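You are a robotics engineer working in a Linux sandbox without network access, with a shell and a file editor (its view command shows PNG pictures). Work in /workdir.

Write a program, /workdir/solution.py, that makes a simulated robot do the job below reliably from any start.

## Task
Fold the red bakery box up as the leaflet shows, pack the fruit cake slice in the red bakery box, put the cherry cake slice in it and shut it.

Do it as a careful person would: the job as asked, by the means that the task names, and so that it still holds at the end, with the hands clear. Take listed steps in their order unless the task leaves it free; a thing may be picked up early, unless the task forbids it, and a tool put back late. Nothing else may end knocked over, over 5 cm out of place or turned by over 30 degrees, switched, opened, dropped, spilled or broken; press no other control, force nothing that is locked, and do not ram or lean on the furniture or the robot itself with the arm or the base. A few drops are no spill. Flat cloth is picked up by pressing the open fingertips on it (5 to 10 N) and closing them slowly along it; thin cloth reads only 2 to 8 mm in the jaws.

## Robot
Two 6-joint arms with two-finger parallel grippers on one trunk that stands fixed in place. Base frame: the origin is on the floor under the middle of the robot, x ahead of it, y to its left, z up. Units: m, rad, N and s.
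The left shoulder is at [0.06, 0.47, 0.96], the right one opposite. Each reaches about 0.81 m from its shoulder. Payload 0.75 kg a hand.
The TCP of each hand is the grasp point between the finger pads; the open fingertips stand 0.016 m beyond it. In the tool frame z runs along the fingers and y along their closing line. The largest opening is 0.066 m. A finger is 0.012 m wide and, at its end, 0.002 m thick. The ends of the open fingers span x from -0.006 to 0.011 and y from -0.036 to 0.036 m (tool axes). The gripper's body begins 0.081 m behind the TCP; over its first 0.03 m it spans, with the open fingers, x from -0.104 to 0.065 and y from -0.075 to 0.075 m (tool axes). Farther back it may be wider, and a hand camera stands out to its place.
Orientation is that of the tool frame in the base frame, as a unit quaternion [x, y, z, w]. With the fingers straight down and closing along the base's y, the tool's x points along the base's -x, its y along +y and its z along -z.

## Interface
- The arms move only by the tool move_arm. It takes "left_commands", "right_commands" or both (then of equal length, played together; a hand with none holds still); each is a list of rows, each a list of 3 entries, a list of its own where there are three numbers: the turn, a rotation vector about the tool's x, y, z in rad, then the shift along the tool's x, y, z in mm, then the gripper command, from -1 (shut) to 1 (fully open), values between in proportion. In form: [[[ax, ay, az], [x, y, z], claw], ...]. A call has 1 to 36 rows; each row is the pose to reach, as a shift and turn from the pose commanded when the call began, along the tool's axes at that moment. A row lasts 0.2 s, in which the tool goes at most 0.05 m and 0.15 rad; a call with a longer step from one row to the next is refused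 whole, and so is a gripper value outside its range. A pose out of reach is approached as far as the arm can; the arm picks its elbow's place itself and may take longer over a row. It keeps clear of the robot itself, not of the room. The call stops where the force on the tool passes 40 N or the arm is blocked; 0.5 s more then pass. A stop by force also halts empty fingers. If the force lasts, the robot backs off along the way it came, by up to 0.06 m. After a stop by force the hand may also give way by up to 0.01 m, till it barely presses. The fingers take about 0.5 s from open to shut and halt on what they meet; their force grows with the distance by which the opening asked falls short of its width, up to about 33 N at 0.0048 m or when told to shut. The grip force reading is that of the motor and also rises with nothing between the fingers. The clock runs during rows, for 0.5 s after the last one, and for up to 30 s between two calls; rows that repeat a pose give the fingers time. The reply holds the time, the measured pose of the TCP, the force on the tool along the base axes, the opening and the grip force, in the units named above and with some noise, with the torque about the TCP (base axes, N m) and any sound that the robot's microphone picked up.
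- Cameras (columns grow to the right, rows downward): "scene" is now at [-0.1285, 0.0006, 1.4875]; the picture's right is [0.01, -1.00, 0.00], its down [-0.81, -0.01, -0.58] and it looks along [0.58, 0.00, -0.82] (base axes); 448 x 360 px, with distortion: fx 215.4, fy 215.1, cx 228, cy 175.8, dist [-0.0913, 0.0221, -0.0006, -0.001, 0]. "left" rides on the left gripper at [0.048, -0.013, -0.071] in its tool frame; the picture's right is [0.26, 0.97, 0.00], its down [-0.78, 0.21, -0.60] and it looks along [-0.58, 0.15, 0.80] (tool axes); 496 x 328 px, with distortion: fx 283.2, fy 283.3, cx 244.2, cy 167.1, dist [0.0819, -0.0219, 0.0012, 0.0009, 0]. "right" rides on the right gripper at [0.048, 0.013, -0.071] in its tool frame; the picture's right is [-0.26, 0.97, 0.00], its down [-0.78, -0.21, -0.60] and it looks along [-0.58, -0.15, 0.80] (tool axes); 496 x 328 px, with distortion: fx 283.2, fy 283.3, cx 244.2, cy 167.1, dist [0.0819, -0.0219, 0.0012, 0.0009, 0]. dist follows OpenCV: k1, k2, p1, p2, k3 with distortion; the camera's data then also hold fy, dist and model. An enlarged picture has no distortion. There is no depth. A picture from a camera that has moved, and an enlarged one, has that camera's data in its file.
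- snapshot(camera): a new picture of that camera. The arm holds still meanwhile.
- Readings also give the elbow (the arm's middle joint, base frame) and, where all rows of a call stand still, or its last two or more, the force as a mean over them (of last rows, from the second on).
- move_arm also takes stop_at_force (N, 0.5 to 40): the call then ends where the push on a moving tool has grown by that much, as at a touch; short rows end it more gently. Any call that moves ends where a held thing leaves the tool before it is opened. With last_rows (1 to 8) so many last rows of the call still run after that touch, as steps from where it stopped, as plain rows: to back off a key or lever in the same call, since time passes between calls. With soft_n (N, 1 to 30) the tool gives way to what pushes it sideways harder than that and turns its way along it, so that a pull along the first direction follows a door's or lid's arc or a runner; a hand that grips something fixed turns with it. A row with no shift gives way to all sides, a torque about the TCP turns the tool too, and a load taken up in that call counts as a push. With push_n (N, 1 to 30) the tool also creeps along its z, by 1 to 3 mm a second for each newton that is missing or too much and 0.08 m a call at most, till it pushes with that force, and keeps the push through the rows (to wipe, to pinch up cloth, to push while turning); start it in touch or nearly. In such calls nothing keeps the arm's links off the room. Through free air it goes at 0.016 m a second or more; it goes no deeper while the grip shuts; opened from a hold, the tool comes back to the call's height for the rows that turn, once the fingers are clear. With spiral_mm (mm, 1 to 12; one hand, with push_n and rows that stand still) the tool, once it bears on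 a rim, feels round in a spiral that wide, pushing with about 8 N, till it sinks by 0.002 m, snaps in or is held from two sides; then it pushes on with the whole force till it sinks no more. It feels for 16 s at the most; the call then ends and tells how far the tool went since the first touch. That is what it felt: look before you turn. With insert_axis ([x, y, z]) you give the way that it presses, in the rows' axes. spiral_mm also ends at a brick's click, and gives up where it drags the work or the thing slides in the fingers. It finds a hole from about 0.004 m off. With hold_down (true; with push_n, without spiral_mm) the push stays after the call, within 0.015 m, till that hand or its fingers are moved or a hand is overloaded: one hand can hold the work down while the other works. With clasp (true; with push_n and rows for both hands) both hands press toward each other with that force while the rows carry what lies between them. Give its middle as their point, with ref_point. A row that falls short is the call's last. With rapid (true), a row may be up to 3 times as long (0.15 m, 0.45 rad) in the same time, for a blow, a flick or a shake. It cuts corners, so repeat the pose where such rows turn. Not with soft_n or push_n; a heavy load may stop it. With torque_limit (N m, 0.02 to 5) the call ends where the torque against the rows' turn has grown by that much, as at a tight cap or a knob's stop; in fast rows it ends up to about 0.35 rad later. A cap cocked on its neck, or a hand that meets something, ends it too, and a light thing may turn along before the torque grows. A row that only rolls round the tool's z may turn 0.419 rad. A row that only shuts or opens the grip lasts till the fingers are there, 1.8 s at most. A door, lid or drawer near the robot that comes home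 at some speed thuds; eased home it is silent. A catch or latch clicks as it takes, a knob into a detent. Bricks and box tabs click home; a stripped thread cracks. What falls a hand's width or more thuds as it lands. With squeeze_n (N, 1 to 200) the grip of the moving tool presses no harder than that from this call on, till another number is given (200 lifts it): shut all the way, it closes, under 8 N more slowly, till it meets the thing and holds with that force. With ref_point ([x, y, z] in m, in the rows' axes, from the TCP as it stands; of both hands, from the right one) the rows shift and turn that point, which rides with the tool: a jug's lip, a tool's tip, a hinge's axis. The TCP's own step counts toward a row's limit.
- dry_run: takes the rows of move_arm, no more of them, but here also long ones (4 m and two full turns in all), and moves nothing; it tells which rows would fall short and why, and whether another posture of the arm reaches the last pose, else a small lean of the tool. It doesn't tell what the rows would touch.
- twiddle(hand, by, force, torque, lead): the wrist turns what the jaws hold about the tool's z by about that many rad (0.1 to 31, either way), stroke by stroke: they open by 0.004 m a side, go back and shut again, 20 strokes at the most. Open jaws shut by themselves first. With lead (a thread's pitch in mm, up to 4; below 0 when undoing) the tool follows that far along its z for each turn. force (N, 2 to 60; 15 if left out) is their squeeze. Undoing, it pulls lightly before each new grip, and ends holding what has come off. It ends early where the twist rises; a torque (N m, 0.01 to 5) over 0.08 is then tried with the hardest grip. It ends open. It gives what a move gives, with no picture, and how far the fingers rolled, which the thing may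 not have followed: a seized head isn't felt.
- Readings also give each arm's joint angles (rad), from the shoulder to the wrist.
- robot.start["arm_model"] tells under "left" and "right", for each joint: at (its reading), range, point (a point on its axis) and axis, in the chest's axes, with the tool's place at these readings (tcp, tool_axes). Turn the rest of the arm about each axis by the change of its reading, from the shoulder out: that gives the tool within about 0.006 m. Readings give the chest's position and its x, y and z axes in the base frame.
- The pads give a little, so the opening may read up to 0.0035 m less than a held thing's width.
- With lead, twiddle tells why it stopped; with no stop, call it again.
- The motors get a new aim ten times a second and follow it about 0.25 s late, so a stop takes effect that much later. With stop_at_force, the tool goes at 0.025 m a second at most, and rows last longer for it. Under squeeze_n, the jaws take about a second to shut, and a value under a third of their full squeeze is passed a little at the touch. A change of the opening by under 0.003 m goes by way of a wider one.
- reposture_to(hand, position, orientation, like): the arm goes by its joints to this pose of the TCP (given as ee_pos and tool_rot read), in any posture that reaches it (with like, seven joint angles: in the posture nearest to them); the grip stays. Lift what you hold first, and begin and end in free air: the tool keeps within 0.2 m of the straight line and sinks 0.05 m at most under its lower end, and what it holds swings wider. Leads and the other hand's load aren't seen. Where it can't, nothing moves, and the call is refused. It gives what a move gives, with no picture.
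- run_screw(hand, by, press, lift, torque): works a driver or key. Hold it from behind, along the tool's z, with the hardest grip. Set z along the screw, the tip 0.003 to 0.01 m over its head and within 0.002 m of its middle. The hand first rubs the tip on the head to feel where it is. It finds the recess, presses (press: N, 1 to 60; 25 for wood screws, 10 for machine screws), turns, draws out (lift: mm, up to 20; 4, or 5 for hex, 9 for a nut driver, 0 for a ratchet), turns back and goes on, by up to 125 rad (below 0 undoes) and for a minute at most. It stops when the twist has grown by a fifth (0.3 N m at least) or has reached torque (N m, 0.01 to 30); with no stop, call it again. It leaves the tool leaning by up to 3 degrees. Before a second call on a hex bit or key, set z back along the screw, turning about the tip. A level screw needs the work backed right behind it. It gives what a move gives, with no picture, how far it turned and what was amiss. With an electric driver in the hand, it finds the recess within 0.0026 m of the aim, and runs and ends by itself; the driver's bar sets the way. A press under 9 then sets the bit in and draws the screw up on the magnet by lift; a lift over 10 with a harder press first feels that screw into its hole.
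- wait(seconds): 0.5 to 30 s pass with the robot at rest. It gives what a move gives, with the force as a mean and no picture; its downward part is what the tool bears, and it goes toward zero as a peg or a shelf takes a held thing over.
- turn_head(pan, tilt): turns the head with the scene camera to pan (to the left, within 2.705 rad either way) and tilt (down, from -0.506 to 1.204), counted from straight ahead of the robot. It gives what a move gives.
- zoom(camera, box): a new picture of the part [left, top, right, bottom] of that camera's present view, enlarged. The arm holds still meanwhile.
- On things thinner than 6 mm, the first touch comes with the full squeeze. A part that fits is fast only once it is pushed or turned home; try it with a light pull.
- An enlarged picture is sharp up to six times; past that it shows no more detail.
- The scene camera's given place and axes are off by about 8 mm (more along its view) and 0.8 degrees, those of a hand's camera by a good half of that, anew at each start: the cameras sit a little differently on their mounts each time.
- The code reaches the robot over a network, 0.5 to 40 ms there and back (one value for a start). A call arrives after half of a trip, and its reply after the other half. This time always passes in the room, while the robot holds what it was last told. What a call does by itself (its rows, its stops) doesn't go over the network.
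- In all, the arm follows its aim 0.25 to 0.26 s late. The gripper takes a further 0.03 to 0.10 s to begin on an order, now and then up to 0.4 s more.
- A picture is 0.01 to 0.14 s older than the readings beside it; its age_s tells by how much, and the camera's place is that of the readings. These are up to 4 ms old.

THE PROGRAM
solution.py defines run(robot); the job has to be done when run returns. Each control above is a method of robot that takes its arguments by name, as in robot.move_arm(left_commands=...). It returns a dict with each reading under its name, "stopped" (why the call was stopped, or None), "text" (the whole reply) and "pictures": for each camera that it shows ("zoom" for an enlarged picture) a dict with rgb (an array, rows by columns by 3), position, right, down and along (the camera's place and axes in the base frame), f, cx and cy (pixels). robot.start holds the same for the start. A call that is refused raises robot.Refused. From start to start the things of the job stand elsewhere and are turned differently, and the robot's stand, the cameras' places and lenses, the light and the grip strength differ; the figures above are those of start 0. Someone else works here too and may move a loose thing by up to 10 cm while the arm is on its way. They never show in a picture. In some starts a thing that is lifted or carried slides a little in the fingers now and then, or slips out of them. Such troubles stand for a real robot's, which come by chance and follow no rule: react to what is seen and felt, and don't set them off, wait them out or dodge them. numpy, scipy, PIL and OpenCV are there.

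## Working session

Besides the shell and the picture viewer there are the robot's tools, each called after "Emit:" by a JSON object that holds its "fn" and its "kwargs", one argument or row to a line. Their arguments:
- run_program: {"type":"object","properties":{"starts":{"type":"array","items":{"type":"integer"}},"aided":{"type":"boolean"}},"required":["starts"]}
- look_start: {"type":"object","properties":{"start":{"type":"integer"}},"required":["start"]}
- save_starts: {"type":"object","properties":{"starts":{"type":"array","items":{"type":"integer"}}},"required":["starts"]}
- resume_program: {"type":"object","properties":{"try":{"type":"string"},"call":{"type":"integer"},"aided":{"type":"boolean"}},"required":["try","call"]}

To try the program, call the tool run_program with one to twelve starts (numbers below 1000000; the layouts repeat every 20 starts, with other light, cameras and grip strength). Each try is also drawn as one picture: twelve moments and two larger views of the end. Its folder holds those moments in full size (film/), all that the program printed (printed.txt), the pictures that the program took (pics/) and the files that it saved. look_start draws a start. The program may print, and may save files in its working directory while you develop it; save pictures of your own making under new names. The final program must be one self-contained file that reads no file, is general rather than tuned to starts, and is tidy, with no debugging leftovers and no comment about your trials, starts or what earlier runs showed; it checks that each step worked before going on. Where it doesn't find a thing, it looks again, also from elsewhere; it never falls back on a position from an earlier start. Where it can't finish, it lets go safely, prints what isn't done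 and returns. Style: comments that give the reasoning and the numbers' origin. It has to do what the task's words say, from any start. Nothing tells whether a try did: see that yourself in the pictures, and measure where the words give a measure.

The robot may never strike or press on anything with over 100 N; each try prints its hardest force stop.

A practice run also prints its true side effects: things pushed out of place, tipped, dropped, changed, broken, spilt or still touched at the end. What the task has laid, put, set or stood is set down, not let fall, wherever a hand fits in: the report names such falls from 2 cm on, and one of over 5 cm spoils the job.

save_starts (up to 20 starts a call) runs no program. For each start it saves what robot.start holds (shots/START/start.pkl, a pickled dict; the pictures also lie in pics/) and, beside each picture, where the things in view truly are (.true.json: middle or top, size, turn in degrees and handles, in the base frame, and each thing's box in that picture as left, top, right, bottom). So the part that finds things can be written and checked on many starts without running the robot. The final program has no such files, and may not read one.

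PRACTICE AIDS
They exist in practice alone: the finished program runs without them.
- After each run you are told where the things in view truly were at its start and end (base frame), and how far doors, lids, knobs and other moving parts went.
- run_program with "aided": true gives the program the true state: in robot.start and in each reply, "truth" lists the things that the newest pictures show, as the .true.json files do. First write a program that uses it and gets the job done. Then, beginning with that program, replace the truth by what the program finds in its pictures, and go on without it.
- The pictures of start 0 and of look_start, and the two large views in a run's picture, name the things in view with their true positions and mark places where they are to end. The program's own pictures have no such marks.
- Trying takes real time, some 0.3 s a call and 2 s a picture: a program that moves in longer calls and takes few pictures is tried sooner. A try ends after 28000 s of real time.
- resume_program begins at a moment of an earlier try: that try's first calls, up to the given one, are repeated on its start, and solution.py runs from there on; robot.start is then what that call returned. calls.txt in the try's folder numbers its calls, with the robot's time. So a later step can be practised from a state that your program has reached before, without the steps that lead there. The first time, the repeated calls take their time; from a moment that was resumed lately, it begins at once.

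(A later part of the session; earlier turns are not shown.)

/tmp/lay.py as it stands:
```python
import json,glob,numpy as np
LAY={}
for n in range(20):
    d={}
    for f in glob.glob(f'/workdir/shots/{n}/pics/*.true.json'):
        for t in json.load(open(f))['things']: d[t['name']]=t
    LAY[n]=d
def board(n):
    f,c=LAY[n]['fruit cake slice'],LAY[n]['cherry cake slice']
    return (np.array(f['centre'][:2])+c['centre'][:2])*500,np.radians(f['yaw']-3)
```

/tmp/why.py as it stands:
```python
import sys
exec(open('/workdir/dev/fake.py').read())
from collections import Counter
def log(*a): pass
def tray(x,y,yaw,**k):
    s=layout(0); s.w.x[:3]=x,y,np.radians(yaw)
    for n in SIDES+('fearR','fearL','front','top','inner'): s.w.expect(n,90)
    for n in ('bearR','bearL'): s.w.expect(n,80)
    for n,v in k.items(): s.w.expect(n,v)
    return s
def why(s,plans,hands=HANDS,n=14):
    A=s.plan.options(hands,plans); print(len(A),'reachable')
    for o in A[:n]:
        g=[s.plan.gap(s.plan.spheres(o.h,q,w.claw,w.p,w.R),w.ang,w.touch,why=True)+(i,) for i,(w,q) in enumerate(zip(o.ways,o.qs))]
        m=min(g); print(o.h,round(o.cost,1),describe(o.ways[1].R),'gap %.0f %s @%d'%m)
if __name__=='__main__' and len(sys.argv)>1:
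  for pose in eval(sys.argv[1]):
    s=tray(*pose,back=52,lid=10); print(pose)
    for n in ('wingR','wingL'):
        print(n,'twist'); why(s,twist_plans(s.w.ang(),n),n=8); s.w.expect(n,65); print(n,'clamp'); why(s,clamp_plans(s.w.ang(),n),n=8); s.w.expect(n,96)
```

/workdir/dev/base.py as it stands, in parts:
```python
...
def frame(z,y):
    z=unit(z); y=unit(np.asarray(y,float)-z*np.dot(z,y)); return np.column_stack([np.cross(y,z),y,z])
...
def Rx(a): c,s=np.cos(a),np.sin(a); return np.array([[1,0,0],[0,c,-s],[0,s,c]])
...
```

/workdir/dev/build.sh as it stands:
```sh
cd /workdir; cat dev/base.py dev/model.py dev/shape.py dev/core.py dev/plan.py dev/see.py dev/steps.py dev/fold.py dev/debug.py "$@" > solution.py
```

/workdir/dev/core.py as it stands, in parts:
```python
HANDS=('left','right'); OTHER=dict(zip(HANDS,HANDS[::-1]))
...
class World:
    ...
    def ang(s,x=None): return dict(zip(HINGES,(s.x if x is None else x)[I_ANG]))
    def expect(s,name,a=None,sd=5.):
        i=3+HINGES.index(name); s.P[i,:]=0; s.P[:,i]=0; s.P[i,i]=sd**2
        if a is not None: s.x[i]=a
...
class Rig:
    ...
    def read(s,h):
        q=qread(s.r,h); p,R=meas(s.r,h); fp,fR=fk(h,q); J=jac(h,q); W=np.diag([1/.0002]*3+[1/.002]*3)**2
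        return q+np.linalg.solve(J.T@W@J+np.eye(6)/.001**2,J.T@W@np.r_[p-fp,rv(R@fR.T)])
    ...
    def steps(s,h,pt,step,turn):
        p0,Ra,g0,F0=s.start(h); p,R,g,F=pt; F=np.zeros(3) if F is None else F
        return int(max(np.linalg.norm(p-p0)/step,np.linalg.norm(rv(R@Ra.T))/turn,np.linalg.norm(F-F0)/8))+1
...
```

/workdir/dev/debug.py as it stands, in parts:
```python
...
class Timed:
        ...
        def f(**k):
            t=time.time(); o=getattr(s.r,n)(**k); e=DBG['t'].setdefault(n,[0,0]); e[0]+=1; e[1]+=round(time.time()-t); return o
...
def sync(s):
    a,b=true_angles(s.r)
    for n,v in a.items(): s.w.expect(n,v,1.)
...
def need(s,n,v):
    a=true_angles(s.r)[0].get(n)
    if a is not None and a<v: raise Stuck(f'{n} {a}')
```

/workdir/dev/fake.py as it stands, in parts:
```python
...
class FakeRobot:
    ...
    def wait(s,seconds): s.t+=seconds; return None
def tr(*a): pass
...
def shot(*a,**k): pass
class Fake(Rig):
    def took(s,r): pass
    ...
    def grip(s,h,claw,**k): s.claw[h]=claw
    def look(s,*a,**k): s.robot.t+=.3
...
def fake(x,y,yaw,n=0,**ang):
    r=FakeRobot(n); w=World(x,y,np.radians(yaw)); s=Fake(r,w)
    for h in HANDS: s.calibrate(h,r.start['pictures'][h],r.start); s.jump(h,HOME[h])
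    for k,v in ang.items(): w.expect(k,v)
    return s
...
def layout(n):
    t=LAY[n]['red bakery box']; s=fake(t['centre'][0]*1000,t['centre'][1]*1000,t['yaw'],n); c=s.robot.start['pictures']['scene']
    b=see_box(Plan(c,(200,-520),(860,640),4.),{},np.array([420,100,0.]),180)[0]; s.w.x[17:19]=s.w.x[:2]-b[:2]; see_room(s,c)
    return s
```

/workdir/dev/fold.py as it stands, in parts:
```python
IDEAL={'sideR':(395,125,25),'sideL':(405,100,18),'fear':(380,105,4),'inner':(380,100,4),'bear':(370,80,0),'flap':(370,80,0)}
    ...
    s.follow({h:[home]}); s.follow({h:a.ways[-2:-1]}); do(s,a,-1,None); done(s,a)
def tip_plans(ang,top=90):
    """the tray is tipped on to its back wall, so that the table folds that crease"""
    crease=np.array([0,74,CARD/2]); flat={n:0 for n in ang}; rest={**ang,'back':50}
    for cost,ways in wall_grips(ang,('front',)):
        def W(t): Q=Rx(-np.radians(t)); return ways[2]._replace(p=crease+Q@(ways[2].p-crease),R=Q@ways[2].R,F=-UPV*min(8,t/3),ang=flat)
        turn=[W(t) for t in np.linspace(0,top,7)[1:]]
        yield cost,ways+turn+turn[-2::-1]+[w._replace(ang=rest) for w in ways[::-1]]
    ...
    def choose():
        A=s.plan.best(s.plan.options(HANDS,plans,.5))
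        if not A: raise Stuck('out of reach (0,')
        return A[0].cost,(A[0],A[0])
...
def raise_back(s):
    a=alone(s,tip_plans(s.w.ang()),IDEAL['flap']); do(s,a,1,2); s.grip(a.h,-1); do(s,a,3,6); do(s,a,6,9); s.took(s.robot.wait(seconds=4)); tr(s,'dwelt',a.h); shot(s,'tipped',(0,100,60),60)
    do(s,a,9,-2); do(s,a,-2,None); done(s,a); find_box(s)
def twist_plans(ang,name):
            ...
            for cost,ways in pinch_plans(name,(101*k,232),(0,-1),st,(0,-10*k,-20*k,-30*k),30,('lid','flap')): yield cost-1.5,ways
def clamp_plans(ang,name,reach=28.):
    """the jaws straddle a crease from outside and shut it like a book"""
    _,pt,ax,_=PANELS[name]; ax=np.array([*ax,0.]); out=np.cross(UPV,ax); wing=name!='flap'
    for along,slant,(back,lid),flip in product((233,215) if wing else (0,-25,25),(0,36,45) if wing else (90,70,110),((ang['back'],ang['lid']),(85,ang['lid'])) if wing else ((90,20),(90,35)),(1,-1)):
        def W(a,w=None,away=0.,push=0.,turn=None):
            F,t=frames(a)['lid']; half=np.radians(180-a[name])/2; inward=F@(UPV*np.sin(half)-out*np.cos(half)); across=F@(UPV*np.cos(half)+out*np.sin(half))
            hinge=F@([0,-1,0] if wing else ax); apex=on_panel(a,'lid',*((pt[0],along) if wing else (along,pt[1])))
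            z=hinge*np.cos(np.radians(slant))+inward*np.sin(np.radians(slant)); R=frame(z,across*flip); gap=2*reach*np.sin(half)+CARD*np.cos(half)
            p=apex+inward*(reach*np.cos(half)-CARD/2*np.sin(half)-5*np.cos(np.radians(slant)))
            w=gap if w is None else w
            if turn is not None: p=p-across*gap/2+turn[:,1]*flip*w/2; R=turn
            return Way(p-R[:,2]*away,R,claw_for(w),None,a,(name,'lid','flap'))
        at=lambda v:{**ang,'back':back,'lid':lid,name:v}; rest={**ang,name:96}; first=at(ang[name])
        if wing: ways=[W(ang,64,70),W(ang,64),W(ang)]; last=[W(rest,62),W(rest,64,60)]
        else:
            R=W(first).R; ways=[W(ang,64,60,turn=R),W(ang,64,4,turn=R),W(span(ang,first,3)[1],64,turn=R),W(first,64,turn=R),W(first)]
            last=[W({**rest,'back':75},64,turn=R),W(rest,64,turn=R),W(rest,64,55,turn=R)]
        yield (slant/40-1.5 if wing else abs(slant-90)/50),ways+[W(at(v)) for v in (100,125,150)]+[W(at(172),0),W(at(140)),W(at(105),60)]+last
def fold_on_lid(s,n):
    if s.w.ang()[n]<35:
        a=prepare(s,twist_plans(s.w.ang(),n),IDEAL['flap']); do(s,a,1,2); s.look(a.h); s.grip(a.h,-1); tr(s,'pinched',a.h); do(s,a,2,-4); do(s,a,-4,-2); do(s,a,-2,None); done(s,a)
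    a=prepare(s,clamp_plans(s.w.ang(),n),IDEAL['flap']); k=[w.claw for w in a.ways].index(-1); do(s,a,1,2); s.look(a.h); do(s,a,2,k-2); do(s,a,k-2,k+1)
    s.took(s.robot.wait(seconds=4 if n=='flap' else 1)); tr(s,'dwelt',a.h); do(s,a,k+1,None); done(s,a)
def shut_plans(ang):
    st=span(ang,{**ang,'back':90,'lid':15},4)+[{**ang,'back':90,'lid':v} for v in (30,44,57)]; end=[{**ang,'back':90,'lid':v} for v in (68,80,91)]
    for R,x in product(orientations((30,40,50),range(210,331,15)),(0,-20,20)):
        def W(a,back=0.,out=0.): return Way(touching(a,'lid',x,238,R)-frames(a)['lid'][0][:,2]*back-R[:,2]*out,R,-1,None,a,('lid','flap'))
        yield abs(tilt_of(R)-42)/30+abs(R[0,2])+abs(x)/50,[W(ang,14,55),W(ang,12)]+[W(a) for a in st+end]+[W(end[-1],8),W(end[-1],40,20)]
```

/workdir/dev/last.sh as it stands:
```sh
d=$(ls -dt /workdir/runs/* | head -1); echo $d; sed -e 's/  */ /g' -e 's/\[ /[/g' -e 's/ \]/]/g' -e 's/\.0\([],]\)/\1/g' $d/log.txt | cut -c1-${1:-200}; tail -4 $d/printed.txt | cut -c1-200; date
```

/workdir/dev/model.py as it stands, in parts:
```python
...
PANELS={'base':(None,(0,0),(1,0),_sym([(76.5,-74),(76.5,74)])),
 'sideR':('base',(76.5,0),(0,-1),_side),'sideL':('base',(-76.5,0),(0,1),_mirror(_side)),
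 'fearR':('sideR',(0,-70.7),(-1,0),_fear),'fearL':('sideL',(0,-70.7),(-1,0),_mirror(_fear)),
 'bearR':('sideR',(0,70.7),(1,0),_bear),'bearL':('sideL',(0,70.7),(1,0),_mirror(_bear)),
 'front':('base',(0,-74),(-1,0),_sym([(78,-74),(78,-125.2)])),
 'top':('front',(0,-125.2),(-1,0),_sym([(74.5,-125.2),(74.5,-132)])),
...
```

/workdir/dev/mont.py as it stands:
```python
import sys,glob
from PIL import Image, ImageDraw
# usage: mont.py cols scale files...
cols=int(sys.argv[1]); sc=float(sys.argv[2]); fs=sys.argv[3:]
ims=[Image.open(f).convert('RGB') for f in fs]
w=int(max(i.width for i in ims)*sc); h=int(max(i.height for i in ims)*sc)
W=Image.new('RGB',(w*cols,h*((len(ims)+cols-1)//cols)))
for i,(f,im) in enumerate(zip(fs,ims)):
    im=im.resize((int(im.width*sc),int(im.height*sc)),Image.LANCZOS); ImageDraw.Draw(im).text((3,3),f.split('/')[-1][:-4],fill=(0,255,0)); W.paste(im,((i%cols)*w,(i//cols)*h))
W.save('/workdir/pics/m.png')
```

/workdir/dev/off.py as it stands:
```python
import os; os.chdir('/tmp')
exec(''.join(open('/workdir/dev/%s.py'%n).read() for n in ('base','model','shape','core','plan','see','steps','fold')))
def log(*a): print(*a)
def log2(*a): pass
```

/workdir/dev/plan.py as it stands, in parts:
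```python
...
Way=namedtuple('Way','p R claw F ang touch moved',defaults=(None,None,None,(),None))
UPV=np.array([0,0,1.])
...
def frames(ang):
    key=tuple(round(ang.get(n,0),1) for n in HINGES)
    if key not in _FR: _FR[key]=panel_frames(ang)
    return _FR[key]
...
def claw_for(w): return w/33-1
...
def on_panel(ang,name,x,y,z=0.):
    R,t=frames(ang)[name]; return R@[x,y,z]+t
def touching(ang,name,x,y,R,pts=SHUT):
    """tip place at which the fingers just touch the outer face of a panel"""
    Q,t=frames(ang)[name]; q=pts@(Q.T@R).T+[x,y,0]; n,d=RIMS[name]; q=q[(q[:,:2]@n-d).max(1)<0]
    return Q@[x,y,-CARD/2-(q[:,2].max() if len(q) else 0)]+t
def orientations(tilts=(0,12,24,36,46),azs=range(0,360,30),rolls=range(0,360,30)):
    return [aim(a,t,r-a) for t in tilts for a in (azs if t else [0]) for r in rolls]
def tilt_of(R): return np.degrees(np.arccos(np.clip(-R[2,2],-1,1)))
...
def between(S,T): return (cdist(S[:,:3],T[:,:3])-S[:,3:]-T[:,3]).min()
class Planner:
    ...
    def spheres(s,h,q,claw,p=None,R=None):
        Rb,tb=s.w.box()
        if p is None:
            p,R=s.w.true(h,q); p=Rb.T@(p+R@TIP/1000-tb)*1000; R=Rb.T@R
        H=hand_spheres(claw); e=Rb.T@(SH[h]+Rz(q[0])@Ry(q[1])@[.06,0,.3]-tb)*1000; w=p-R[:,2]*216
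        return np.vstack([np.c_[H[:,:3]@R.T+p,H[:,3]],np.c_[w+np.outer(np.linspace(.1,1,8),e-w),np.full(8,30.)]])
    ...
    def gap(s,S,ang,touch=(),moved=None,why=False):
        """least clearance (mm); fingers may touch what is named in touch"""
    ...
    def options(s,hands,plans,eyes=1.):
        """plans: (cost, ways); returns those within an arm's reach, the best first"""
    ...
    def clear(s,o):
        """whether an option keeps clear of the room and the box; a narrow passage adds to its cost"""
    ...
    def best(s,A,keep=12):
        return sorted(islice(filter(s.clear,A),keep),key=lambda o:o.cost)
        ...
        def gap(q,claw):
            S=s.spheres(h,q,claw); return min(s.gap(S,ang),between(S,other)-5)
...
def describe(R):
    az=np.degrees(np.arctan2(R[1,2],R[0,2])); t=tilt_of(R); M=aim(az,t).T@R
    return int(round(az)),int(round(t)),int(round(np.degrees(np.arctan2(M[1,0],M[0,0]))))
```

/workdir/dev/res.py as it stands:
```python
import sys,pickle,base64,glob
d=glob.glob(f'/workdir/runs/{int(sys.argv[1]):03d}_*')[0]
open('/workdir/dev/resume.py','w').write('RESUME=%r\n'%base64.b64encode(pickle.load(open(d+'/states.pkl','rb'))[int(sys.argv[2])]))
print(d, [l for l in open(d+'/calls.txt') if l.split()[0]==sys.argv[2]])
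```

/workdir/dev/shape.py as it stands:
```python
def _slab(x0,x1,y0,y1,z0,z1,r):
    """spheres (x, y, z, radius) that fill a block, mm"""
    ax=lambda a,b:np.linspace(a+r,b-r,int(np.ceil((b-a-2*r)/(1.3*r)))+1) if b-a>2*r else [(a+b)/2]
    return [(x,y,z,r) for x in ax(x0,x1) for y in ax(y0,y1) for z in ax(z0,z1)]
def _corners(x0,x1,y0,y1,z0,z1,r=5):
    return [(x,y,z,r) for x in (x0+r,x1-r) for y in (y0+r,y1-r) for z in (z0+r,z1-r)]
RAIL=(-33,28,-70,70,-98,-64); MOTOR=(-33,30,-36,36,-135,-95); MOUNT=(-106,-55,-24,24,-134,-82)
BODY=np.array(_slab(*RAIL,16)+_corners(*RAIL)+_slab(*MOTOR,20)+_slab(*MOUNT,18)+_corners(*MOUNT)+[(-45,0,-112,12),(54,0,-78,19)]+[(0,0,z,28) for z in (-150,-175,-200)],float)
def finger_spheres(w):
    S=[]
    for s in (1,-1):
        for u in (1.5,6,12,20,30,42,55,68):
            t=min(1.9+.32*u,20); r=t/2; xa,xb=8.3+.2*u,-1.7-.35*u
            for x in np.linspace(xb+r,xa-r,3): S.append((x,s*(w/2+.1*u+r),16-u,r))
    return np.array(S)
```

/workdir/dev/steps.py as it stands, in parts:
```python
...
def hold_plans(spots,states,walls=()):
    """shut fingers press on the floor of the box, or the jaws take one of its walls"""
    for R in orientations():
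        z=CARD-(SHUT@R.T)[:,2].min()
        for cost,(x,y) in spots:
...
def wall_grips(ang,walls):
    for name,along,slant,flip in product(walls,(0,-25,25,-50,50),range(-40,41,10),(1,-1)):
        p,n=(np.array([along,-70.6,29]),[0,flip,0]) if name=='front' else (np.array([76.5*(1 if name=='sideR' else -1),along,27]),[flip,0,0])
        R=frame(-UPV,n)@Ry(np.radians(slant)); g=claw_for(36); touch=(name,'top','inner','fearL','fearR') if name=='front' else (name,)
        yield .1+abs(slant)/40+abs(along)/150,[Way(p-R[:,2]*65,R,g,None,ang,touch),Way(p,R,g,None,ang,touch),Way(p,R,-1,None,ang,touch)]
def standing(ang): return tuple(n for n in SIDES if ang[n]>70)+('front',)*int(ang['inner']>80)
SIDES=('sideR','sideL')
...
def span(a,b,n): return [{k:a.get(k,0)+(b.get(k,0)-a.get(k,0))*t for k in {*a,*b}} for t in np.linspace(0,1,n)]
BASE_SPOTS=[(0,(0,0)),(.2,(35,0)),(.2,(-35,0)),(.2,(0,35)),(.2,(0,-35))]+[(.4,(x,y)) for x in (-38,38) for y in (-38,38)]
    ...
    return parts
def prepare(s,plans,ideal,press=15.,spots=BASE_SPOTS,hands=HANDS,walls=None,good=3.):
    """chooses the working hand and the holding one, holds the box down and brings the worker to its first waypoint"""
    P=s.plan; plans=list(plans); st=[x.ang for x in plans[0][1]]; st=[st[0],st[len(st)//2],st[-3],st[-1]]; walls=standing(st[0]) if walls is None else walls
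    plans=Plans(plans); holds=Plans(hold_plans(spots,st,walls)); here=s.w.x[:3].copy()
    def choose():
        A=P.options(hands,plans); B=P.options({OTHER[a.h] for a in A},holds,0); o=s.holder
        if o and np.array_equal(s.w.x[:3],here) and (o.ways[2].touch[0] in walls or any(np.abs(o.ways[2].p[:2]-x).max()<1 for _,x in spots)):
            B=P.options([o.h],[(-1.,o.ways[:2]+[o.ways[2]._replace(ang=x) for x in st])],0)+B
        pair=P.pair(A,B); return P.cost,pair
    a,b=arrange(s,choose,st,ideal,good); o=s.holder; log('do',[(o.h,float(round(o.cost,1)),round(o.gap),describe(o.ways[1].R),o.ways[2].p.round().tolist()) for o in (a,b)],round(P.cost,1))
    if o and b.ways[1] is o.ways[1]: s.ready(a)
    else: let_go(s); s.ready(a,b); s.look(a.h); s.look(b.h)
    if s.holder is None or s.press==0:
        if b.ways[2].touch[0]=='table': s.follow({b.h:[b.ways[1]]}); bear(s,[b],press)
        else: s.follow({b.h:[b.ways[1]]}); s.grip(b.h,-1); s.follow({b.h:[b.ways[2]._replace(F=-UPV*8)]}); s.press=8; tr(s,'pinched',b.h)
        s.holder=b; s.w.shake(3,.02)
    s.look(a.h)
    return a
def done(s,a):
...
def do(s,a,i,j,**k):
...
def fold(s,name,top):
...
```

View /workdir/pics/m.png

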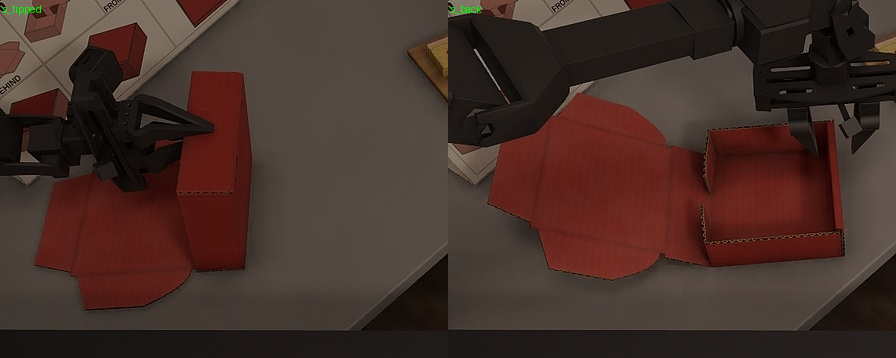

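```bash
cd /workdir; python - <<'E'
s=open('dev/fold.py').read()
s=s.replace("def tip_plans(ang,top=90)","def tip_plans(ang,top=97)").replace("rest={**ang,'back':50}","rest={**ang,'back':36}")
s=s.replace("; shot(s,'tipped',(0,100,60),60)","")
s+='''def lean_plans(ang):
    at=lambda b,l:{**ang,'back':b,'lid':max(l,ang['lid'])}; st=[ang,at(55,2),at(72,8),at(80,25),at(87,42),at(90,58)]; back=[at(80,45),at(60,32),at(42,22)]
    for R,x in product(orientations((30,40,50),range(225,316,15)),(0,-20,20)):
        def W(a,back=0.,out=0.): return Way(touching(a,'flap',x,270,R)-frames(a)['flap'][0][:,2]*back-R[:,2]*out,R,-1,None,a,('lid','flap'))
        yield abs(tilt_of(R)-42)/30+abs(R[0,2])+abs(x)/50,[W(ang,14,55),W(ang,12)]+[W(a) for a in st+back]+[W(back[-1],12),W(back[-1],16,55)]
def lean_lid(s):
    plans=list(lean_plans(s.w.ang())); a=prepare(s,plans,IDEAL['flap'],peak=7); do(s,a,1,8); s.took(s.robot.wait(seconds=3)); tr(s,'dwelt',a.h); do(s,a,8,None); done(s,a)
'''
open('dev/fold.py','w').write(s)
s=open('dev/steps.py').read()
s=s.replace("walls=None,good=3.):\n","walls=None,good=3.,peak=-3):\n").replace("st=[st[0],st[len(st)//2],st[-3],st[-1]]","st=[st[0],st[len(st)//2],st[peak],st[-1]]")
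open('dev/steps.py','w').write(s)
E
cat > /tmp/map.py <<'E'
import sys
exec(open('/workdir/dev/fake.py').read())
def log(*a): pass
class Done(Exception): pass
def arrange(s,choose,*a):
    c,(a,b)=choose(); raise Done('%s%.1f%s%s'%(a.h[0],c,b.ways[2].touch[0][-1],describe(a.ways[1].R) if len(sys.argv)>2 else ''))
def T(f,*a,**after):
    try: f(s,*a)
    except Done as e: out.append(str(e))
    except Stuck as e: out.append('-%s-'%str(e).split('(')[1].split(',')[0])
    for n,v in after.items(): s.w.expect(n,v)
for x,y,yaw in eval(sys.argv[1]):
        t0=time.time(); s=layout(0); s.w.x[:3]=x,y,np.radians(yaw); out=[]
        for n in SIDES+('fearR','fearL','front','top','inner'): s.w.expect(n,90)
        for n in ('bearR','bearL'): s.w.expect(n,80)
        T(raise_back,back=36); T(lean_lid,back=42,lid=22)
        for n in ('wingR','wingL','flap'): T(fold_on_lid,n,**{n:50 if n=='flap' else 60}); T(fold_on_lid,n,**{n:96})
        T(lambda s:arrange(s,lambda:(lambda A:(A[0].cost,(A[0],A[0])))(s.plan.best(s.plan.options(HANDS,shut_plans(s.w.ang()))))))
        print(x,y,yaw,*out,round(time.time()-t0),flush=True)
E
OMP_NUM_THREADS=1 python /tmp/map.py "[(380,104,6),(370,80,0),(400,100,15),(400,60,0)]" v; grep -n "" runs/053_start0/calls.txt | tail -5
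```

```text
380 104 6 l0.9t(0, 0, 0) -467- l2.1L(-130, 32, -125) l2.2L(-90, 26, 30) l2.1L(-90, 26, -90) l1.7L(-90, 26, -30) l0.9L(-90, 26, -90) l2.0t(-90, 45, -90) l0.6d(-105, 40, -105) 7
370 80 0 l0.9t(0, 0, 0) -501- l1.2t(-143, 39, -136) l4.9L(-90, 26, 30) l1.9t(-90, 26, -90) l1.5t(-90, 26, -30) l0.6t(-90, 26, -90) l2.0t(-90, 45, -90) l0.6d(-105, 40, -105) 8
400 100 15 l1.3t(0, 0, 0) -416- l2.2t(-130, 32, -125) l1.9t(-90, 26, 30) l1.4t(-37, 39, 136) l1.7t(-90, 26, -30) l0.9t(-90, 26, -90) l2.2t(-90, 45, -90) l0.6d(-105, 40, -105) 7
400 60 0 l1.2t(0, 0, 0) -519- l2.0t(-130, 32, -125) -8- l1.9t(-90, 26, -90) l1.4t(-90, 26, -30) l0.6t(-90, 26, -90) l2.6t(-90, 45, -90) l0.5d(-90, 40, -90) 8
182:182 305.1 s move_arm
183:183 306.9 s move_arm
184:184 306.9 s snapshot
185:185 307.0 s zoom
186:186 307.2 s zoom
```

```bash
cd /workdir; cat > /tmp/a.py <<'E'
exec(open('/tmp/why.py').read())
s=tray(380,104,6,back=36); plans=list(lean_plans(s.w.ang())); why(s,plans,n=4)
st=[x.ang for x in plans[0][1]]; st=[st[0],st[7],st[-1]]
B=s.plan.options(['right'],hold_plans(BASE_SPOTS,st,standing(st[0])),0); A=s.plan.best(s.plan.options(['left'],plans),30)
print(len(B),len(A))
R=[]
for b in B:
    if s.plan.clear(b): R.append((max(min(between(S,b.S[-1]) for S in a.S) for a in A),b.gap,b.cost,b.ways[2].touch[0],describe(b.ways[2].R),b.ways[2].p.round()))
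for r in sorted(R,key=lambda r:-r[0])[:8]: print(r)
E
OMP_NUM_THREADS=1 python /tmp/a.py
```

```text
467 reachable
left 0.6 (-90, 40, -60) gap 30 flap @1
left 0.6 (-90, 40, -30) gap 30 flap @1
left 0.7 (-105, 40, -75) gap 11 leaflet @0
left 0.7 (-90, 40, -90) gap 18 leaflet @2
717 30
```

```bash
cd /workdir; sed -i 's/range(-40,41,10),(1,-1)):/range(-50,51,10),(1,-1)):/' dev/steps.py; sed -i "s/at(87,42),at(90,58)\]; back=\[at(80,45),at(60,32),at(42,22)\]/at(86,37),at(90,50)]; back=[at(80,40),at(60,28),at(42,19)]/" dev/fold.py; OMP_NUM_THREADS=1 python /tmp/a.py; sed -i 's/back=42,lid=22/back=42,lid=19/' /tmp/map.py;  OMP_NUM_THREADS=1 python /tmp/map.py "[(380,104,6),(370,80,0),(400,100,15)]" v
```

```text
476 reachable
left 0.6 (-90, 40, -60) gap 30 flap @1
left 0.6 (-90, 40, -30) gap 30 flap @1
left 0.6 (-90, 40, -90) gap 18 leaflet @2
left 0.7 (-105, 40, -75) gap 11 leaflet @0
739 30
380 104 6 l0.9t(0, 0, 0) -476- l2.2L(-127, 35, -122) l2.3L(-90, 29, 30) l2.1L(-90, 29, -90) l1.7L(-90, 29, -30) l0.9L(-90, 29, -90) l2.0t(-90, 45, -90) l0.6d(-105, 40, -105) 6
370 80 0 l0.9t(0, 0, 0) -510- l1.0t(-140, 41, -132) l2.3L(-90, 29, 30) l1.9t(-90, 29, -90) l1.5t(-90, 29, -30) l0.6t(-90, 29, -90) l2.0t(-90, 45, -90) l0.6d(-105, 40, -105) 6
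400 100 15 l1.3t(0, 0, 0) -425- l2.6L(-110, 31, -107) l2.2L(-90, 29, 30) l1.6t(-40, 41, 132) l1.9t(-90, 29, -30) l0.9t(-90, 29, -90) l2.2t(-90, 45, -90) l0.6d(-105, 40, -105) 5
```

```bash
cd /workdir; cat >> /tmp/a.py <<'E'
R=[]
for b in B:
    g=min(s.plan.gap(s.plan.spheres(b.h,q,w.claw,w.p,w.R),w.ang,w.touch,why=True)+(i,) for i,(w,q) in enumerate(zip(b.ways,b.qs)))
    R.append((round(g[0]),g[1:],round(b.cost,1),b.ways[2].touch[0],describe(b.ways[2].R),b.ways[2].p.round()))
for r in sorted(R,key=lambda r:-r[0])[:14]: print(r)
E
OMP_NUM_THREADS=1 python /tmp/a.py
```

```text
476 reachable
left 0.6 (-90, 40, -60) gap 30 flap @1
left 0.6 (-90, 40, -30) gap 30 flap @1
left 0.6 (-90, 40, -90) gap 18 leaflet @2
left 0.7 (-105, 40, -75) gap 11 leaflet @0
739 30
(2, ('flap', 3), np.float64(4.3), 'sideL', (90, 30, 0), array([-76., -25.,  27.]))
(0, ('flap', 3), np.float64(5.3), 'sideL', (90, 40, 0), array([-76.,   0.,  27.]))
(-2, ('top', 1), np.float64(5.2), 'sideL', (90, 20, 0), array([-76., -50.,  27.]))
(-3, ('trunk', 0), np.float64(5.8), 'front', (0, 40, 180), array([  0., -71.,  29.]))
(-3, ('lid', 3), np.float64(5.9), 'front', (0, 40, 180), array([ 25., -71.,  29.]))
(-3, ('lid', 3), np.float64(5.9), 'sideL', (90, 40, 180), array([-76., -25.,  27.]))
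(-3, ('fearR', 1), np.float64(6.6), 'sideR', (90, 50, 0), array([ 76., -50.,  27.]))
(-3, ('fearL', 1), np.float64(6.9), 'sideL', (90, 50, 0), array([-76., -50.,  27.]))
(-4, ('inner', 2), np.float64(5.9), 'table', (90, 36, 90), array([  0., -35.,   4.]))
(-4, ('inner', 2), np.float64(6.2), 'table', (90, 36, -90), array([  0., -35.,   4.]))
(-4, ('inner', 1), np.float64(6.2), 'sideL', (90, 30, 180), array([-76., -50.,  27.]))
(-4, ('fearR', 1), np.float64(6.4), 'sideR', (90, 40, 180), array([ 76., -50.,  27.]))
(-4, ('top', 1), np.float64(6.7), 'sideL', (90, 50, 180), array([-76.,   0.,  27.]))
(-4, ('fearL', 1), np.float64(6.8), 'sideL', (90, 40, 180), array([-76., -50.,  27.]))
```

```bash
cd /workdir; python - <<'E'
s=open('dev/fold.py').read()
s=s.replace("at(55,2),at(72,8),at(80,25),at(86,37),at(90,50)]; back=[at(80,40),at(60,28),at(42,19)]","at(52,4),at(65,12),at(72,25),at(78,37),at(83,47)]; back=[at(72,40),at(56,28),at(42,19)]")
open('dev/fold.py','w').write(s)
E
OMP_NUM_THREADS=1 python /tmp/a.py | head -12;  OMP_NUM_THREADS=1 python /tmp/map.py "[(380,104,6),(370,80,0),(400,100,15)]" v
cat > dev/e1.py <<'E'
def test(s):
    sync(s); lean_lid(s); shot(s,'lean',(0,100,60),60); need(s,'lid',8)
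    fold_on_lid(s,'wingR'); shot(s,'wingR',(0,100,60),60)
E
python dev/res.py 53 185; sh dev/build.sh dev/resume.py dev/e1.py
```

```text
489 reachable
left 0.6 (-90, 40, -60) gap 30 flap @1
left 0.6 (-90, 40, -30) gap 30 flap @1
left 0.6 (-90, 40, -90) gap 18 leaflet @2
left 0.7 (-105, 40, -75) gap 11 leaflet @0
739 30
(np.float64(63.4391097273506), np.float64(5.5749117934062244), np.float64(3.5471507559375404), 'sideL', (90, 30, 180), array([-76., -25.,  27.]))
(np.float64(62.3589681597457), np.float64(6.541514266699181), np.float64(3.7492574454446412), 'sideL', (90, 40, 180), array([-76.,   0.,  27.]))
(np.float64(61.95423981255934), np.float64(3.8476061474573733), np.float64(3.9418135694580236), 'front', (0, 30, 180), array([-25., -71.,  29.]))
(np.float64(58.194730637093755), np.float64(3.047473506943753), np.float64(3.7183647448356902), 'front', (0, 10, 180), array([-50., -71.,  29.]))
(np.float64(53.05792365481717), np.float64(4.0763332965503345), np.float64(3.5875417599956965), 'front', (0, 20, 180), array([-25., -71.,  29.]))
(np.float64(50.23147798042639), np.float64(7.237256457700248), np.float64(2.928946475944718), 'front', (0, 30, 180), array([  0., -71.,  29.]))
380 104 6 l0.9t(0, 0, 0) l3.4t(-90, 40, -60) l2.2L(-127, 35, -122) l2.3L(-90, 29, 30) l2.1L(-90, 29, -90) l1.7L(-90, 29, -30) l0.9L(-90, 29, -90) l2.0t(-90, 45, -90) l0.6d(-105, 40, -105) 9
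370 80 0 l0.9t(0, 0, 0) l3.6t(-90, 40, -60) l1.0t(-140, 41, -132) l2.3L(-90, 29, 30) l1.9t(-90, 29, -90) l1.5t(-90, 29, -30) l0.6t(-90, 29, -90) l2.0t(-90, 45, -90) l0.6d(-105, 40, -105) 10
400 100 15 l1.3t(0, 0, 0) l3.5t(-105, 40, -75) l2.6L(-110, 31, -107) l2.2L(-90, 29, 30) l1.6t(-40, 41, 132) l1.9t(-90, 29, -30) l0.9t(-90, 29, -90) l2.2t(-90, 45, -90) l0.6d(-105, 40, -105) 8
/workdir/runs/053_start0 ['185 307.0 s zoom\n']
```

```bash
cd /workdir; sed -i "s/a=prepare(s,plans,IDEAL\['flap'\],peak=7)/a=prepare(s,plans,IDEAL['flap'],peak=7,good=4.5)/" dev/fold.py; sh dev/build.sh dev/resume.py dev/e1.py
```

```text
(no output)
```

Emit:
{"fn": "resume_program", "kwargs": {
  "try": "053_start0",
  "call": 185,
  "aided": true
}}

```text
start 0: the program ran to its end; ended at 361 s after 31 calls; force stops 0; side effects: sb box front is still touched; sb box inner is still touched; picture: runs/054_start0/film.png
truly, at the start (base frame, m): red bakery box middle [0.351, 0.151, 0.741], turned 32.0 degrees; fruit cake slice middle [0.536, -0.107, 0.76], turned -56.0 degrees; red bakery box inside top [0.35, 0.153, 0.743], turned 32.0 degrees; cherry cake slice middle [0.613, -0.061, 0.76], turned -63.0 degrees; red bakery box back wall middle [0.298, 0.236, 0.741], turned to -0.0 degrees (shut 90.0, open 0.0); red bakery box left side middle [0.264, 0.097, 0.741], turned to -0.0 degrees (shut 90.0, open 0.0); red bakery box left back ear middle [0.212, 0.182, 0.741], turned to 0.0 degrees (shut 90.0, open 0.0); red bakery box front wall middle [0.404, 0.067, 0.741], turned to -0.0 degrees (shut 90.0, open 0.0); red bakery box right side middle [0.438, 0.205, 0.741], turned to -0.0 degrees (shut 90.0, open 0.0); red bakery box right back ear middle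 [0.385, 0.29, 0.741], turned to 0.0 degrees (shut 90.0, open 0.0); red bakery box left front ear middle [0.317, 0.013, 0.741], turned to -0.0 degrees (shut 90.0, open 0.0); red bakery box wall top middle [0.419, 0.042, 0.741], turned to -0.0 degrees (shut 90.0, open 0.0); red bakery box lid middle [0.248, 0.316, 0.741], turned to 0.0 degrees (shut 90.0, open 0.0); red bakery box right front ear middle [0.49, 0.12, 0.741], turned to -0.0 degrees (shut 90.0, open 0.0); red bakery box inner wall middle [0.434, 0.018, 0.741], turned to 0.0 degrees (shut 90.0, open 0.0); red bakery box right lid wing middle [0.324, 0.367, 0.741], turned to 0.0 degrees (shut 90.0, open 0.0)
truly, at the end (base frame, m): red bakery box middle [0.379, 0.108, 0.741], turned 4.0 degrees; fruit cake slice middle [0.536, -0.108, 0.76], turned -56.0 degrees; red bakery box inside top [0.379, 0.11, 0.743], turned 4.0 degrees; cherry cake slice middle [0.613, -0.062, 0.76], turned -63.0 degrees; red bakery box wall top middle [0.384, 0.037, 0.793], turned to 77.1 degrees (shut 90.0, open 0.0); red bakery box inner wall middle [0.384, 0.04, 0.769], turned to 103.2 degrees (shut 90.0, open 0.0); red bakery box front wall middle [0.385, 0.034, 0.767], turned to 89.7 degrees (shut 90.0, open 0.0); red bakery box left front ear middle [0.337, 0.034, 0.768], turned to 89.6 degrees (shut 90.0, open 0.0); red bakery box right front ear middle [0.432, 0.041, 0.767], turned to 89.6 degrees (shut 90.0, open 0.0); red bakery box left side middle [0.302, 0.102, 0.767], turned to 88.8 degrees (shut 90.0, open 0.0); red bakery box right side middle [0.455, 0.114, 0.767], turned to 89.3 degrees (shut 90.0, open 0.0); red bakery box lid flap middle [0.361, 0.35, 0.843], turned to 52.6 degrees (shut 90.0, open 0.0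); red bakery box right lid wing middle [0.447, 0.29, 0.801], turned to 58.7 degrees (shut 90.0, open 0.0); red bakery box left back ear middle [0.324, 0.18, 0.768], turned to 80.2 degrees (shut 90.0, open 0.0); red bakery box right back ear middle [0.422, 0.185, 0.767], turned to 84.3 degrees (shut 90.0, open 0.0); red bakery box lid middle [0.365, 0.291, 0.785], turned to 25.0 degrees (shut 90.0, open 0.0)
truly, parts that move: red bakery box back wall turns from 90 (shut) to 0 (open) degrees: -0 at the start, -0.2 to 90.5 on the way, 7.5 at the end; red bakery box left side turns from 90 (shut) to 0 (open) degrees: -0 at the start, -0 to 90 on the way, 88.8 at the end; red bakery box left back ear turns from 90 (shut) to 0 (open) degrees: 0 at the start, 0 to 89.1 on the way, 80.2 at the end; red bakery box front wall turns from 90 (shut) to 0 (open) degrees: -0 at the start, -0 to 90.5 on the way, 89.7 at the end; red bakery box right side turns from 90 (shut) to 0 (open) degrees: -0 at the start, -0 to 90.2 on the way, 89.3 at the end; red bakery box right back ear turns from 90 (shut) to 0 (open) degrees: 0 at the start, 0 to 89.2 on the way, 84.3 at the end; red bakery box left front ear turns from 90 (shut) to 0 (open) degrees: -0 at the start, -0 to 90 on the way, 89.6 at the end; red bakery box wall top turns from 90 (shut) to 0 (open) degrees: -0 at the start, -0 to 82.1 on the way, 77.1 at the end
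```

```bash
cd /workdir; sh dev/last.sh 170
```

```text
/workdir/runs/054_start0
do [('left', 0.6, 26, (-90, 40, -60), [0, 263, 69]), ('right', 3, 7, (0, 30, 180), [0, -71, 29])] 3.5
#191 pinched sideR=89 sideL=89 fearR=90 fearL=90 bearR=84 bearL=84 front=90 top=76 inner=104 <379 111 6 t0> [2.2 -68.9 29.2] F[9 19 8] w8.3
#193 1:8 aim [0. -11.1 164.7] back=90 lid=38 <379 110 6 t1> [-0.5 -10.9 161.7] F[-9 9 2] w0.0
#194 dwelt [-0.3 -12.2 161.8] F[-8 7 2] w0.0
#195 8:None aim [0. 245.9 188.8] bearR=86 bearL=86 back=44 lid=17 <378 110 6 t1> [-1.6 245.8 187.4] F[0 -2 -9] w0.0
do [('left', 1.6, 5, (-129, 33, -123), [101, 159, 133]), ('right', -0.6, 27, (0, 30, 180), [0, -71, 29])] 1.0
#200 1:2 aim [101. 158.9 132.7] [99.2 158.6 129.8] F[4 0 5] w30.0
#202 pinched <378 109 6 t0> [98.6 158.8 127.8] F[7 0 7] w1.9
#203 2:-4 aim [57.5 43.5 154.3] bearR=89 bearL=88 lid=20 wingR=118 <379 109 5 t1> [56.5 45.1 151.6] F[15 -19 -1] w2.0
#204 -4:-2 aim [86.5 136.7 144.1] bearR=86 bearL=85 wingR=60 <378 109 5 t1> [84.7 135.7 141.1] F[18 -8 -4] w1.9
#205 -2:None aim [95.1 145.1 192.7] lid=17 wingR=59 [93.8 145.1 190.5] F[0 0 -7] w30.0
do [('left', 1.3, 5, (-90, 28, 29), [68, 155, 136]), ('right', -0.6, 26, (0, 30, 180), [0, -71, 29])] 0.7
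#209 1:2 aim [68.3 155.1 135.9] bearR=84 bearL=80 lid=50 flap=108 <379 108 5 t0> [67.6 156.8 134.1] F[2 0 7] w63.9
#211 2:4 aim [60.1 46.1 155.8] back=8 lid=25 <379 108 4 t0> [57.1 45.3 151.9] F[-14 13 -1] w37.8
#212 4:7 aim [49.2 54.3 157.6] [46.9 52.9 155.3] F[15 -15 -1] w0.0
#213 dwelt [46.5 53.5 155.1] F[14 -15 -1] w0.0
#214 7:None aim [61. 180.3 190.5] flap=53 [59.3 180. 188.] F[-1 -1 -8] w62.9
188 360.9 {'move_arm': [17, 151], 'snapshot': [10, 13], 'wait': [2, 15], 'zoom': [2, 2]}
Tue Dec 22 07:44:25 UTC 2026
```

```bash
cd /workdir; ls runs/054_start0/*.jpg; python dev/mont.py 3 0.45 runs/054_start0/v201_left.jpg runs/054_start0/v206_left.jpg runs/054_start0/v208_left.jpg runs/054_start0/v210_left.jpg runs/054_start0/s_lean.jpg runs/054_start0/s_wingR.jpg
```

```text
runs/054_start0/s_lean.jpg
runs/054_start0/s_wingR.jpg
runs/054_start0/v187_left.jpg
runs/054_start0/v188_right.jpg
runs/054_start0/v192_left.jpg
runs/054_start0/v196_left.jpg
runs/054_start0/v199_left.jpg
runs/054_start0/v201_left.jpg
runs/054_start0/v206_left.jpg
runs/054_start0/v208_left.jpg
runs/054_start0/v210_left.jpg
runs/054_start0/v215_left.jpg
```

View /workdir/pics/m.png

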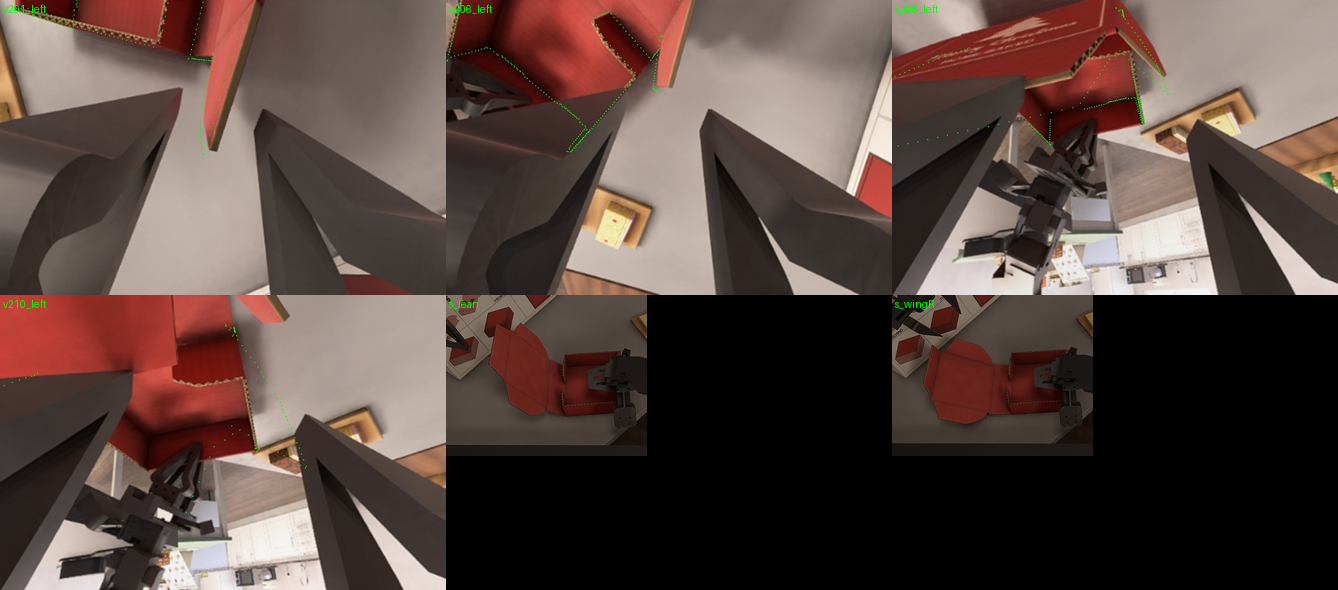

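```bash
cd /workdir; python - <<'E'
s=open('dev/fold.py').read()
i=s.index('def clamp_plans'); j=s.index('def shut_plans')
s=s[:i]+'''def straddle(ang,name,along,flip,w=None,off=0.,away=0.,tilt=0.,reach=28.,R=None):
    """the jaws stand astride a crease of the lid, one pad on either outer face"""
    _,pt,ax,_=PANELS[name]; out=np.cross(UPV,[*ax,0.]); F,t=frames(ang)['lid']; half=np.radians(180-ang[name])/2
    inward=F@(UPV*np.sin(half)-out*np.cos(half)); across=F@(UPV*np.cos(half)+out*np.sin(half)); gap=2*reach*np.sin(half)+CARD*np.cos(half); w=gap if w is None else w
    p=on_panel(ang,'lid',*((along,pt[1]) if name=='flap' else (pt[0],along)))+inward*(reach*np.cos(half)-CARD/2*np.sin(half)-5*(name!='flap')-off)
    if R is not None: p=p-across*gap/2+R[:,1]*flip*w/2
    else: R=frame(inward,across*flip) if name=='flap' else Rx(-np.radians(tilt))@frame(-F[:,1],across*flip)
    return Way(p-R[:,2]*away,R,claw_for(w),None,ang,(name,'lid')+('flap',)*(off==0))
def wing_clamp_plans(ang,name):
    for flip,(more,extra) in product((1,-1),((8,0),(35,.8))):
        at=lambda v:{**ang,'back':min(88,ang['back']+more),name:v}; rest={**ang,name:96}; W=lambda a,*x,**k:straddle(a,name,233,flip,*x,**k)
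        yield extra-1.5,[W(ang,64,32,50,10),W(ang,64,32,0,10),W(ang,64,tilt=10),W(at(ang[name]),tilt=10),W(at(100),tilt=7),W(at(125),tilt=3),W(at(150)),W(at(172),0),W(at(140),tilt=2),W(at(105),50,tilt=7),W(rest,62,30,0,7),W(rest,62,30,60,7)]
def flap_clamp_plans(ang):
    for along,lid,flip in product((0,-25,25),(20,35),(1,-1)):
        at=lambda v:{**ang,'back':90,'lid':lid,'flap':v}; rest={**ang,'flap':100}; first=at(ang['flap']); W=lambda a,*x,**k:straddle(a,'flap',along,flip,*x,**k); R=W(first).R
        yield abs(along)/60,([W(ang,64,0,60,R=R),W(ang,64,0,4,R=R),W(span(ang,first,3)[1],64,R=R),W(first,64,R=R),W(first)]+[W(at(v)) for v in (100,125,150)]
            +[W(at(172),0),W(at(140)),W(at(105),60),W({**rest,'back':75},64,R=R),W(rest,64,R=R),W(rest,64,0,55,R=R)])
def fold_on_lid(s,n):
    if s.w.ang()[n]<35:
        a=prepare(s,twist_plans(s.w.ang(),n),IDEAL['flap']); do(s,a,1,2); s.look(a.h); s.grip(a.h,-1); tr(s,'pinched',a.h); do(s,a,2,-4); do(s,a,-4,None); done(s,a); need(s,n,35)
    a=prepare(s,flap_clamp_plans(s.w.ang()) if n=='flap' else wing_clamp_plans(s.w.ang(),n),IDEAL['flap']); k=[w.claw for w in a.ways].index(-1); do(s,a,1,2); s.look(a.h); do(s,a,2,3); do(s,a,3,k-2); do(s,a,k-2,k+1)
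    s.took(s.robot.wait(seconds=4 if n=='flap' else 2)); tr(s,'dwelt',a.h); do(s,a,k+1,None); done(s,a)
'''+s[j:]
open('dev/fold.py','w').write(s)
E
cat >> dev/fake.py <<'E'
def need(*a): pass
E
OMP_NUM_THREADS=1 python /tmp/map.py "[(380,104,6),(370,80,0),(400,100,15)]" v
cat > dev/e1.py <<'E'
def test(s):
    sync(s)
    for n in ('wingR','wingL','flap'): fold_on_lid(s,n); shot(s,n,(0,100,60),60); need(s,n,80)
E
python dev/res.py 54 206; sh dev/build.sh dev/resume.py dev/e1.py
```

```text
380 104 6 l0.9t(0, 0, 0) l3.4t(-90, 40, -60) l2.2L(-127, 35, -122) l2.2L(-90, 39, 30) l2.1L(-90, 29, -90) l2.1L(-90, 39, -30) l0.9L(-90, 29, -90) l2.4t(-90, 45, -90) l0.6d(-105, 40, -105) 10
370 80 0 l0.9t(0, 0, 0) l3.6t(-90, 40, -60) l1.0t(-140, 41, -132) l1.9t(-90, 39, 30) l1.9t(-90, 29, -90) l1.8t(-90, 39, -30) l0.6t(-90, 29, -90) l2.4t(-90, 45, -90) l0.6d(-105, 40, -105) 11
400 100 15 l1.3t(0, 0, 0) l3.5t(-105, 40, -75) l2.6L(-110, 31, -107) l2.2t(-90, 39, 30) l1.6t(-40, 41, 132) l2.4t(-90, 39, -30) l0.9t(-90, 29, -90) l2.7t(-90, 45, -90) l0.6d(-105, 40, -105) 10
/workdir/runs/054_start0 ['206 346.8 s snapshot\n']
```

Emit:
{"fn": "resume_program", "kwargs": {
  "try": "054_start0",
  "call": 206,
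  "aided": true
}}

```text
start 0: the program ran to its end; ended at 380 s after 19 calls; force stops 0; side effects: sb box front is still touched; sb box inner is still touched; picture: runs/055_start0/film.png
truly, at the start (base frame, m): red bakery box middle [0.351, 0.151, 0.741], turned 32.0 degrees; fruit cake slice middle [0.536, -0.107, 0.76], turned -56.0 degrees; red bakery box inside top [0.35, 0.153, 0.743], turned 32.0 degrees; cherry cake slice middle [0.613, -0.061, 0.76], turned -63.0 degrees; red bakery box back wall middle [0.298, 0.236, 0.741], turned to -0.0 degrees (shut 90.0, open 0.0); red bakery box left side middle [0.264, 0.097, 0.741], turned to -0.0 degrees (shut 90.0, open 0.0); red bakery box left back ear middle [0.212, 0.182, 0.741], turned to 0.0 degrees (shut 90.0, open 0.0); red bakery box front wall middle [0.404, 0.067, 0.741], turned to -0.0 degrees (shut 90.0, open 0.0); red bakery box right side middle [0.438, 0.205, 0.741], turned to -0.0 degrees (shut 90.0, open 0.0); red bakery box right back ear middle [0.385, 0.29, 0.741], turned to 0.0 degrees (shut 90.0, open 0.0); red bakery box left front ear middle [0.317, 0.013, 0.741], turned to -0.0 degrees (shut 90.0, open 0.0); red bakery box wall top middle [0.419, 0.042, 0.741], turned to -0.0 degrees (shut 90.0, open 0.0); red bakery box lid middle [0.248, 0.316, 0.741], turned to 0.0 degrees (shut 90.0, open 0.0); red bakery box right front ear middle [0.49, 0.12, 0.741], turned to -0.0 degrees (shut 90.0, open 0.0); red bakery box inner wall middle [0.434, 0.018, 0.741], turned to 0.0 degrees (shut 90.0, open 0.0); red bakery box right lid wing middle [0.324, 0.367, 0.741], turned to 0.0 degrees (shut 90.0, open 0.0)
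truly, at the end (base frame, m): red bakery box middle [0.381, 0.103, 0.741], turned 6.0 degrees; fruit cake slice middle [0.536, -0.108, 0.76], turned -56.0 degrees; red bakery box inside top [0.381, 0.105, 0.743], turned 6.0 degrees; cherry cake slice middle [0.613, -0.062, 0.76], turned -63.0 degrees; red bakery box wall top middle [0.389, 0.033, 0.793], turned to 77.2 degrees (shut 90.0, open 0.0); red bakery box inner wall middle [0.388, 0.036, 0.769], turned to 103.1 degrees (shut 90.0, open 0.0); red bakery box front wall middle [0.389, 0.03, 0.767], turned to 90.3 degrees (shut 90.0, open 0.0); red bakery box left side middle [0.304, 0.095, 0.767], turned to 88.7 degrees (shut 90.0, open 0.0); red bakery box left lid wing middle [0.282, 0.25, 0.834], turned to 57.6 degrees (shut 90.0, open 0.0); red bakery box right side middle [0.457, 0.112, 0.767], turned to 89.3 degrees (shut 90.0, open 0.0); red bakery box lid flap middle [0.355, 0.338, 0.875], turned to -7.4 degrees (shut 90.0, open 0.0); red bakery box lid middle [0.363, 0.267, 0.82], turned to -2.3 degrees (shut 90.0, open 0.0); red bakery box left back ear middle [0.325, 0.171, 0.768], turned to 85.1 degrees (shut 90.0, open 0.0); red bakery box right back ear middle [0.421, 0.181, 0.767], turned to 85.7 degrees (shut 90.0, open 0.0); red bakery box back wall middle [0.371, 0.196, 0.759], turned to 42.0 degrees (shut 90.0, open 0.0); red bakery box right lid wing middle [0.433, 0.265, 0.837], turned to 97.3 degrees (shut 90.0, open 0.0)
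truly, parts that move: red bakery box back wall turns from 90 (shut) to 0 (open) degrees: -0 at the start, -0 to 90.5 on the way, 42 at the end; red bakery box left side turns from 90 (shut) to 0 (open) degrees: -0 at the start, -0 to 88.9 on the way, 88.7 at the end; red bakery box left back ear turns from 90 (shut) to 0 (open) degrees: 0 at the start, 0 to 90 on the way, 85.1 at the end; red bakery box front wall turns from 90 (shut) to 0 (open) degrees: -0 at the start, -0 to 90.3 on the way, 90.3 at the end; red bakery box right side turns from 90 (shut) to 0 (open) degrees: -0 at the start, -0 to 89.9 on the way, 89.3 at the end; red bakery box right back ear turns from 90 (shut) to 0 (open) degrees: 0 at the start, 0 to 90 on the way, 85.7 at the end; red bakery box left front ear turns from 90 (shut) to 0 (open) degrees: -0 at the start, -0 to 89.6 on the way, 89.6 at the end; red bakery box wall top turns from 90 (shut) to 0 (open) degrees: -0 at the start, -0 to 77.2 on the way, 77.2 at the end
```

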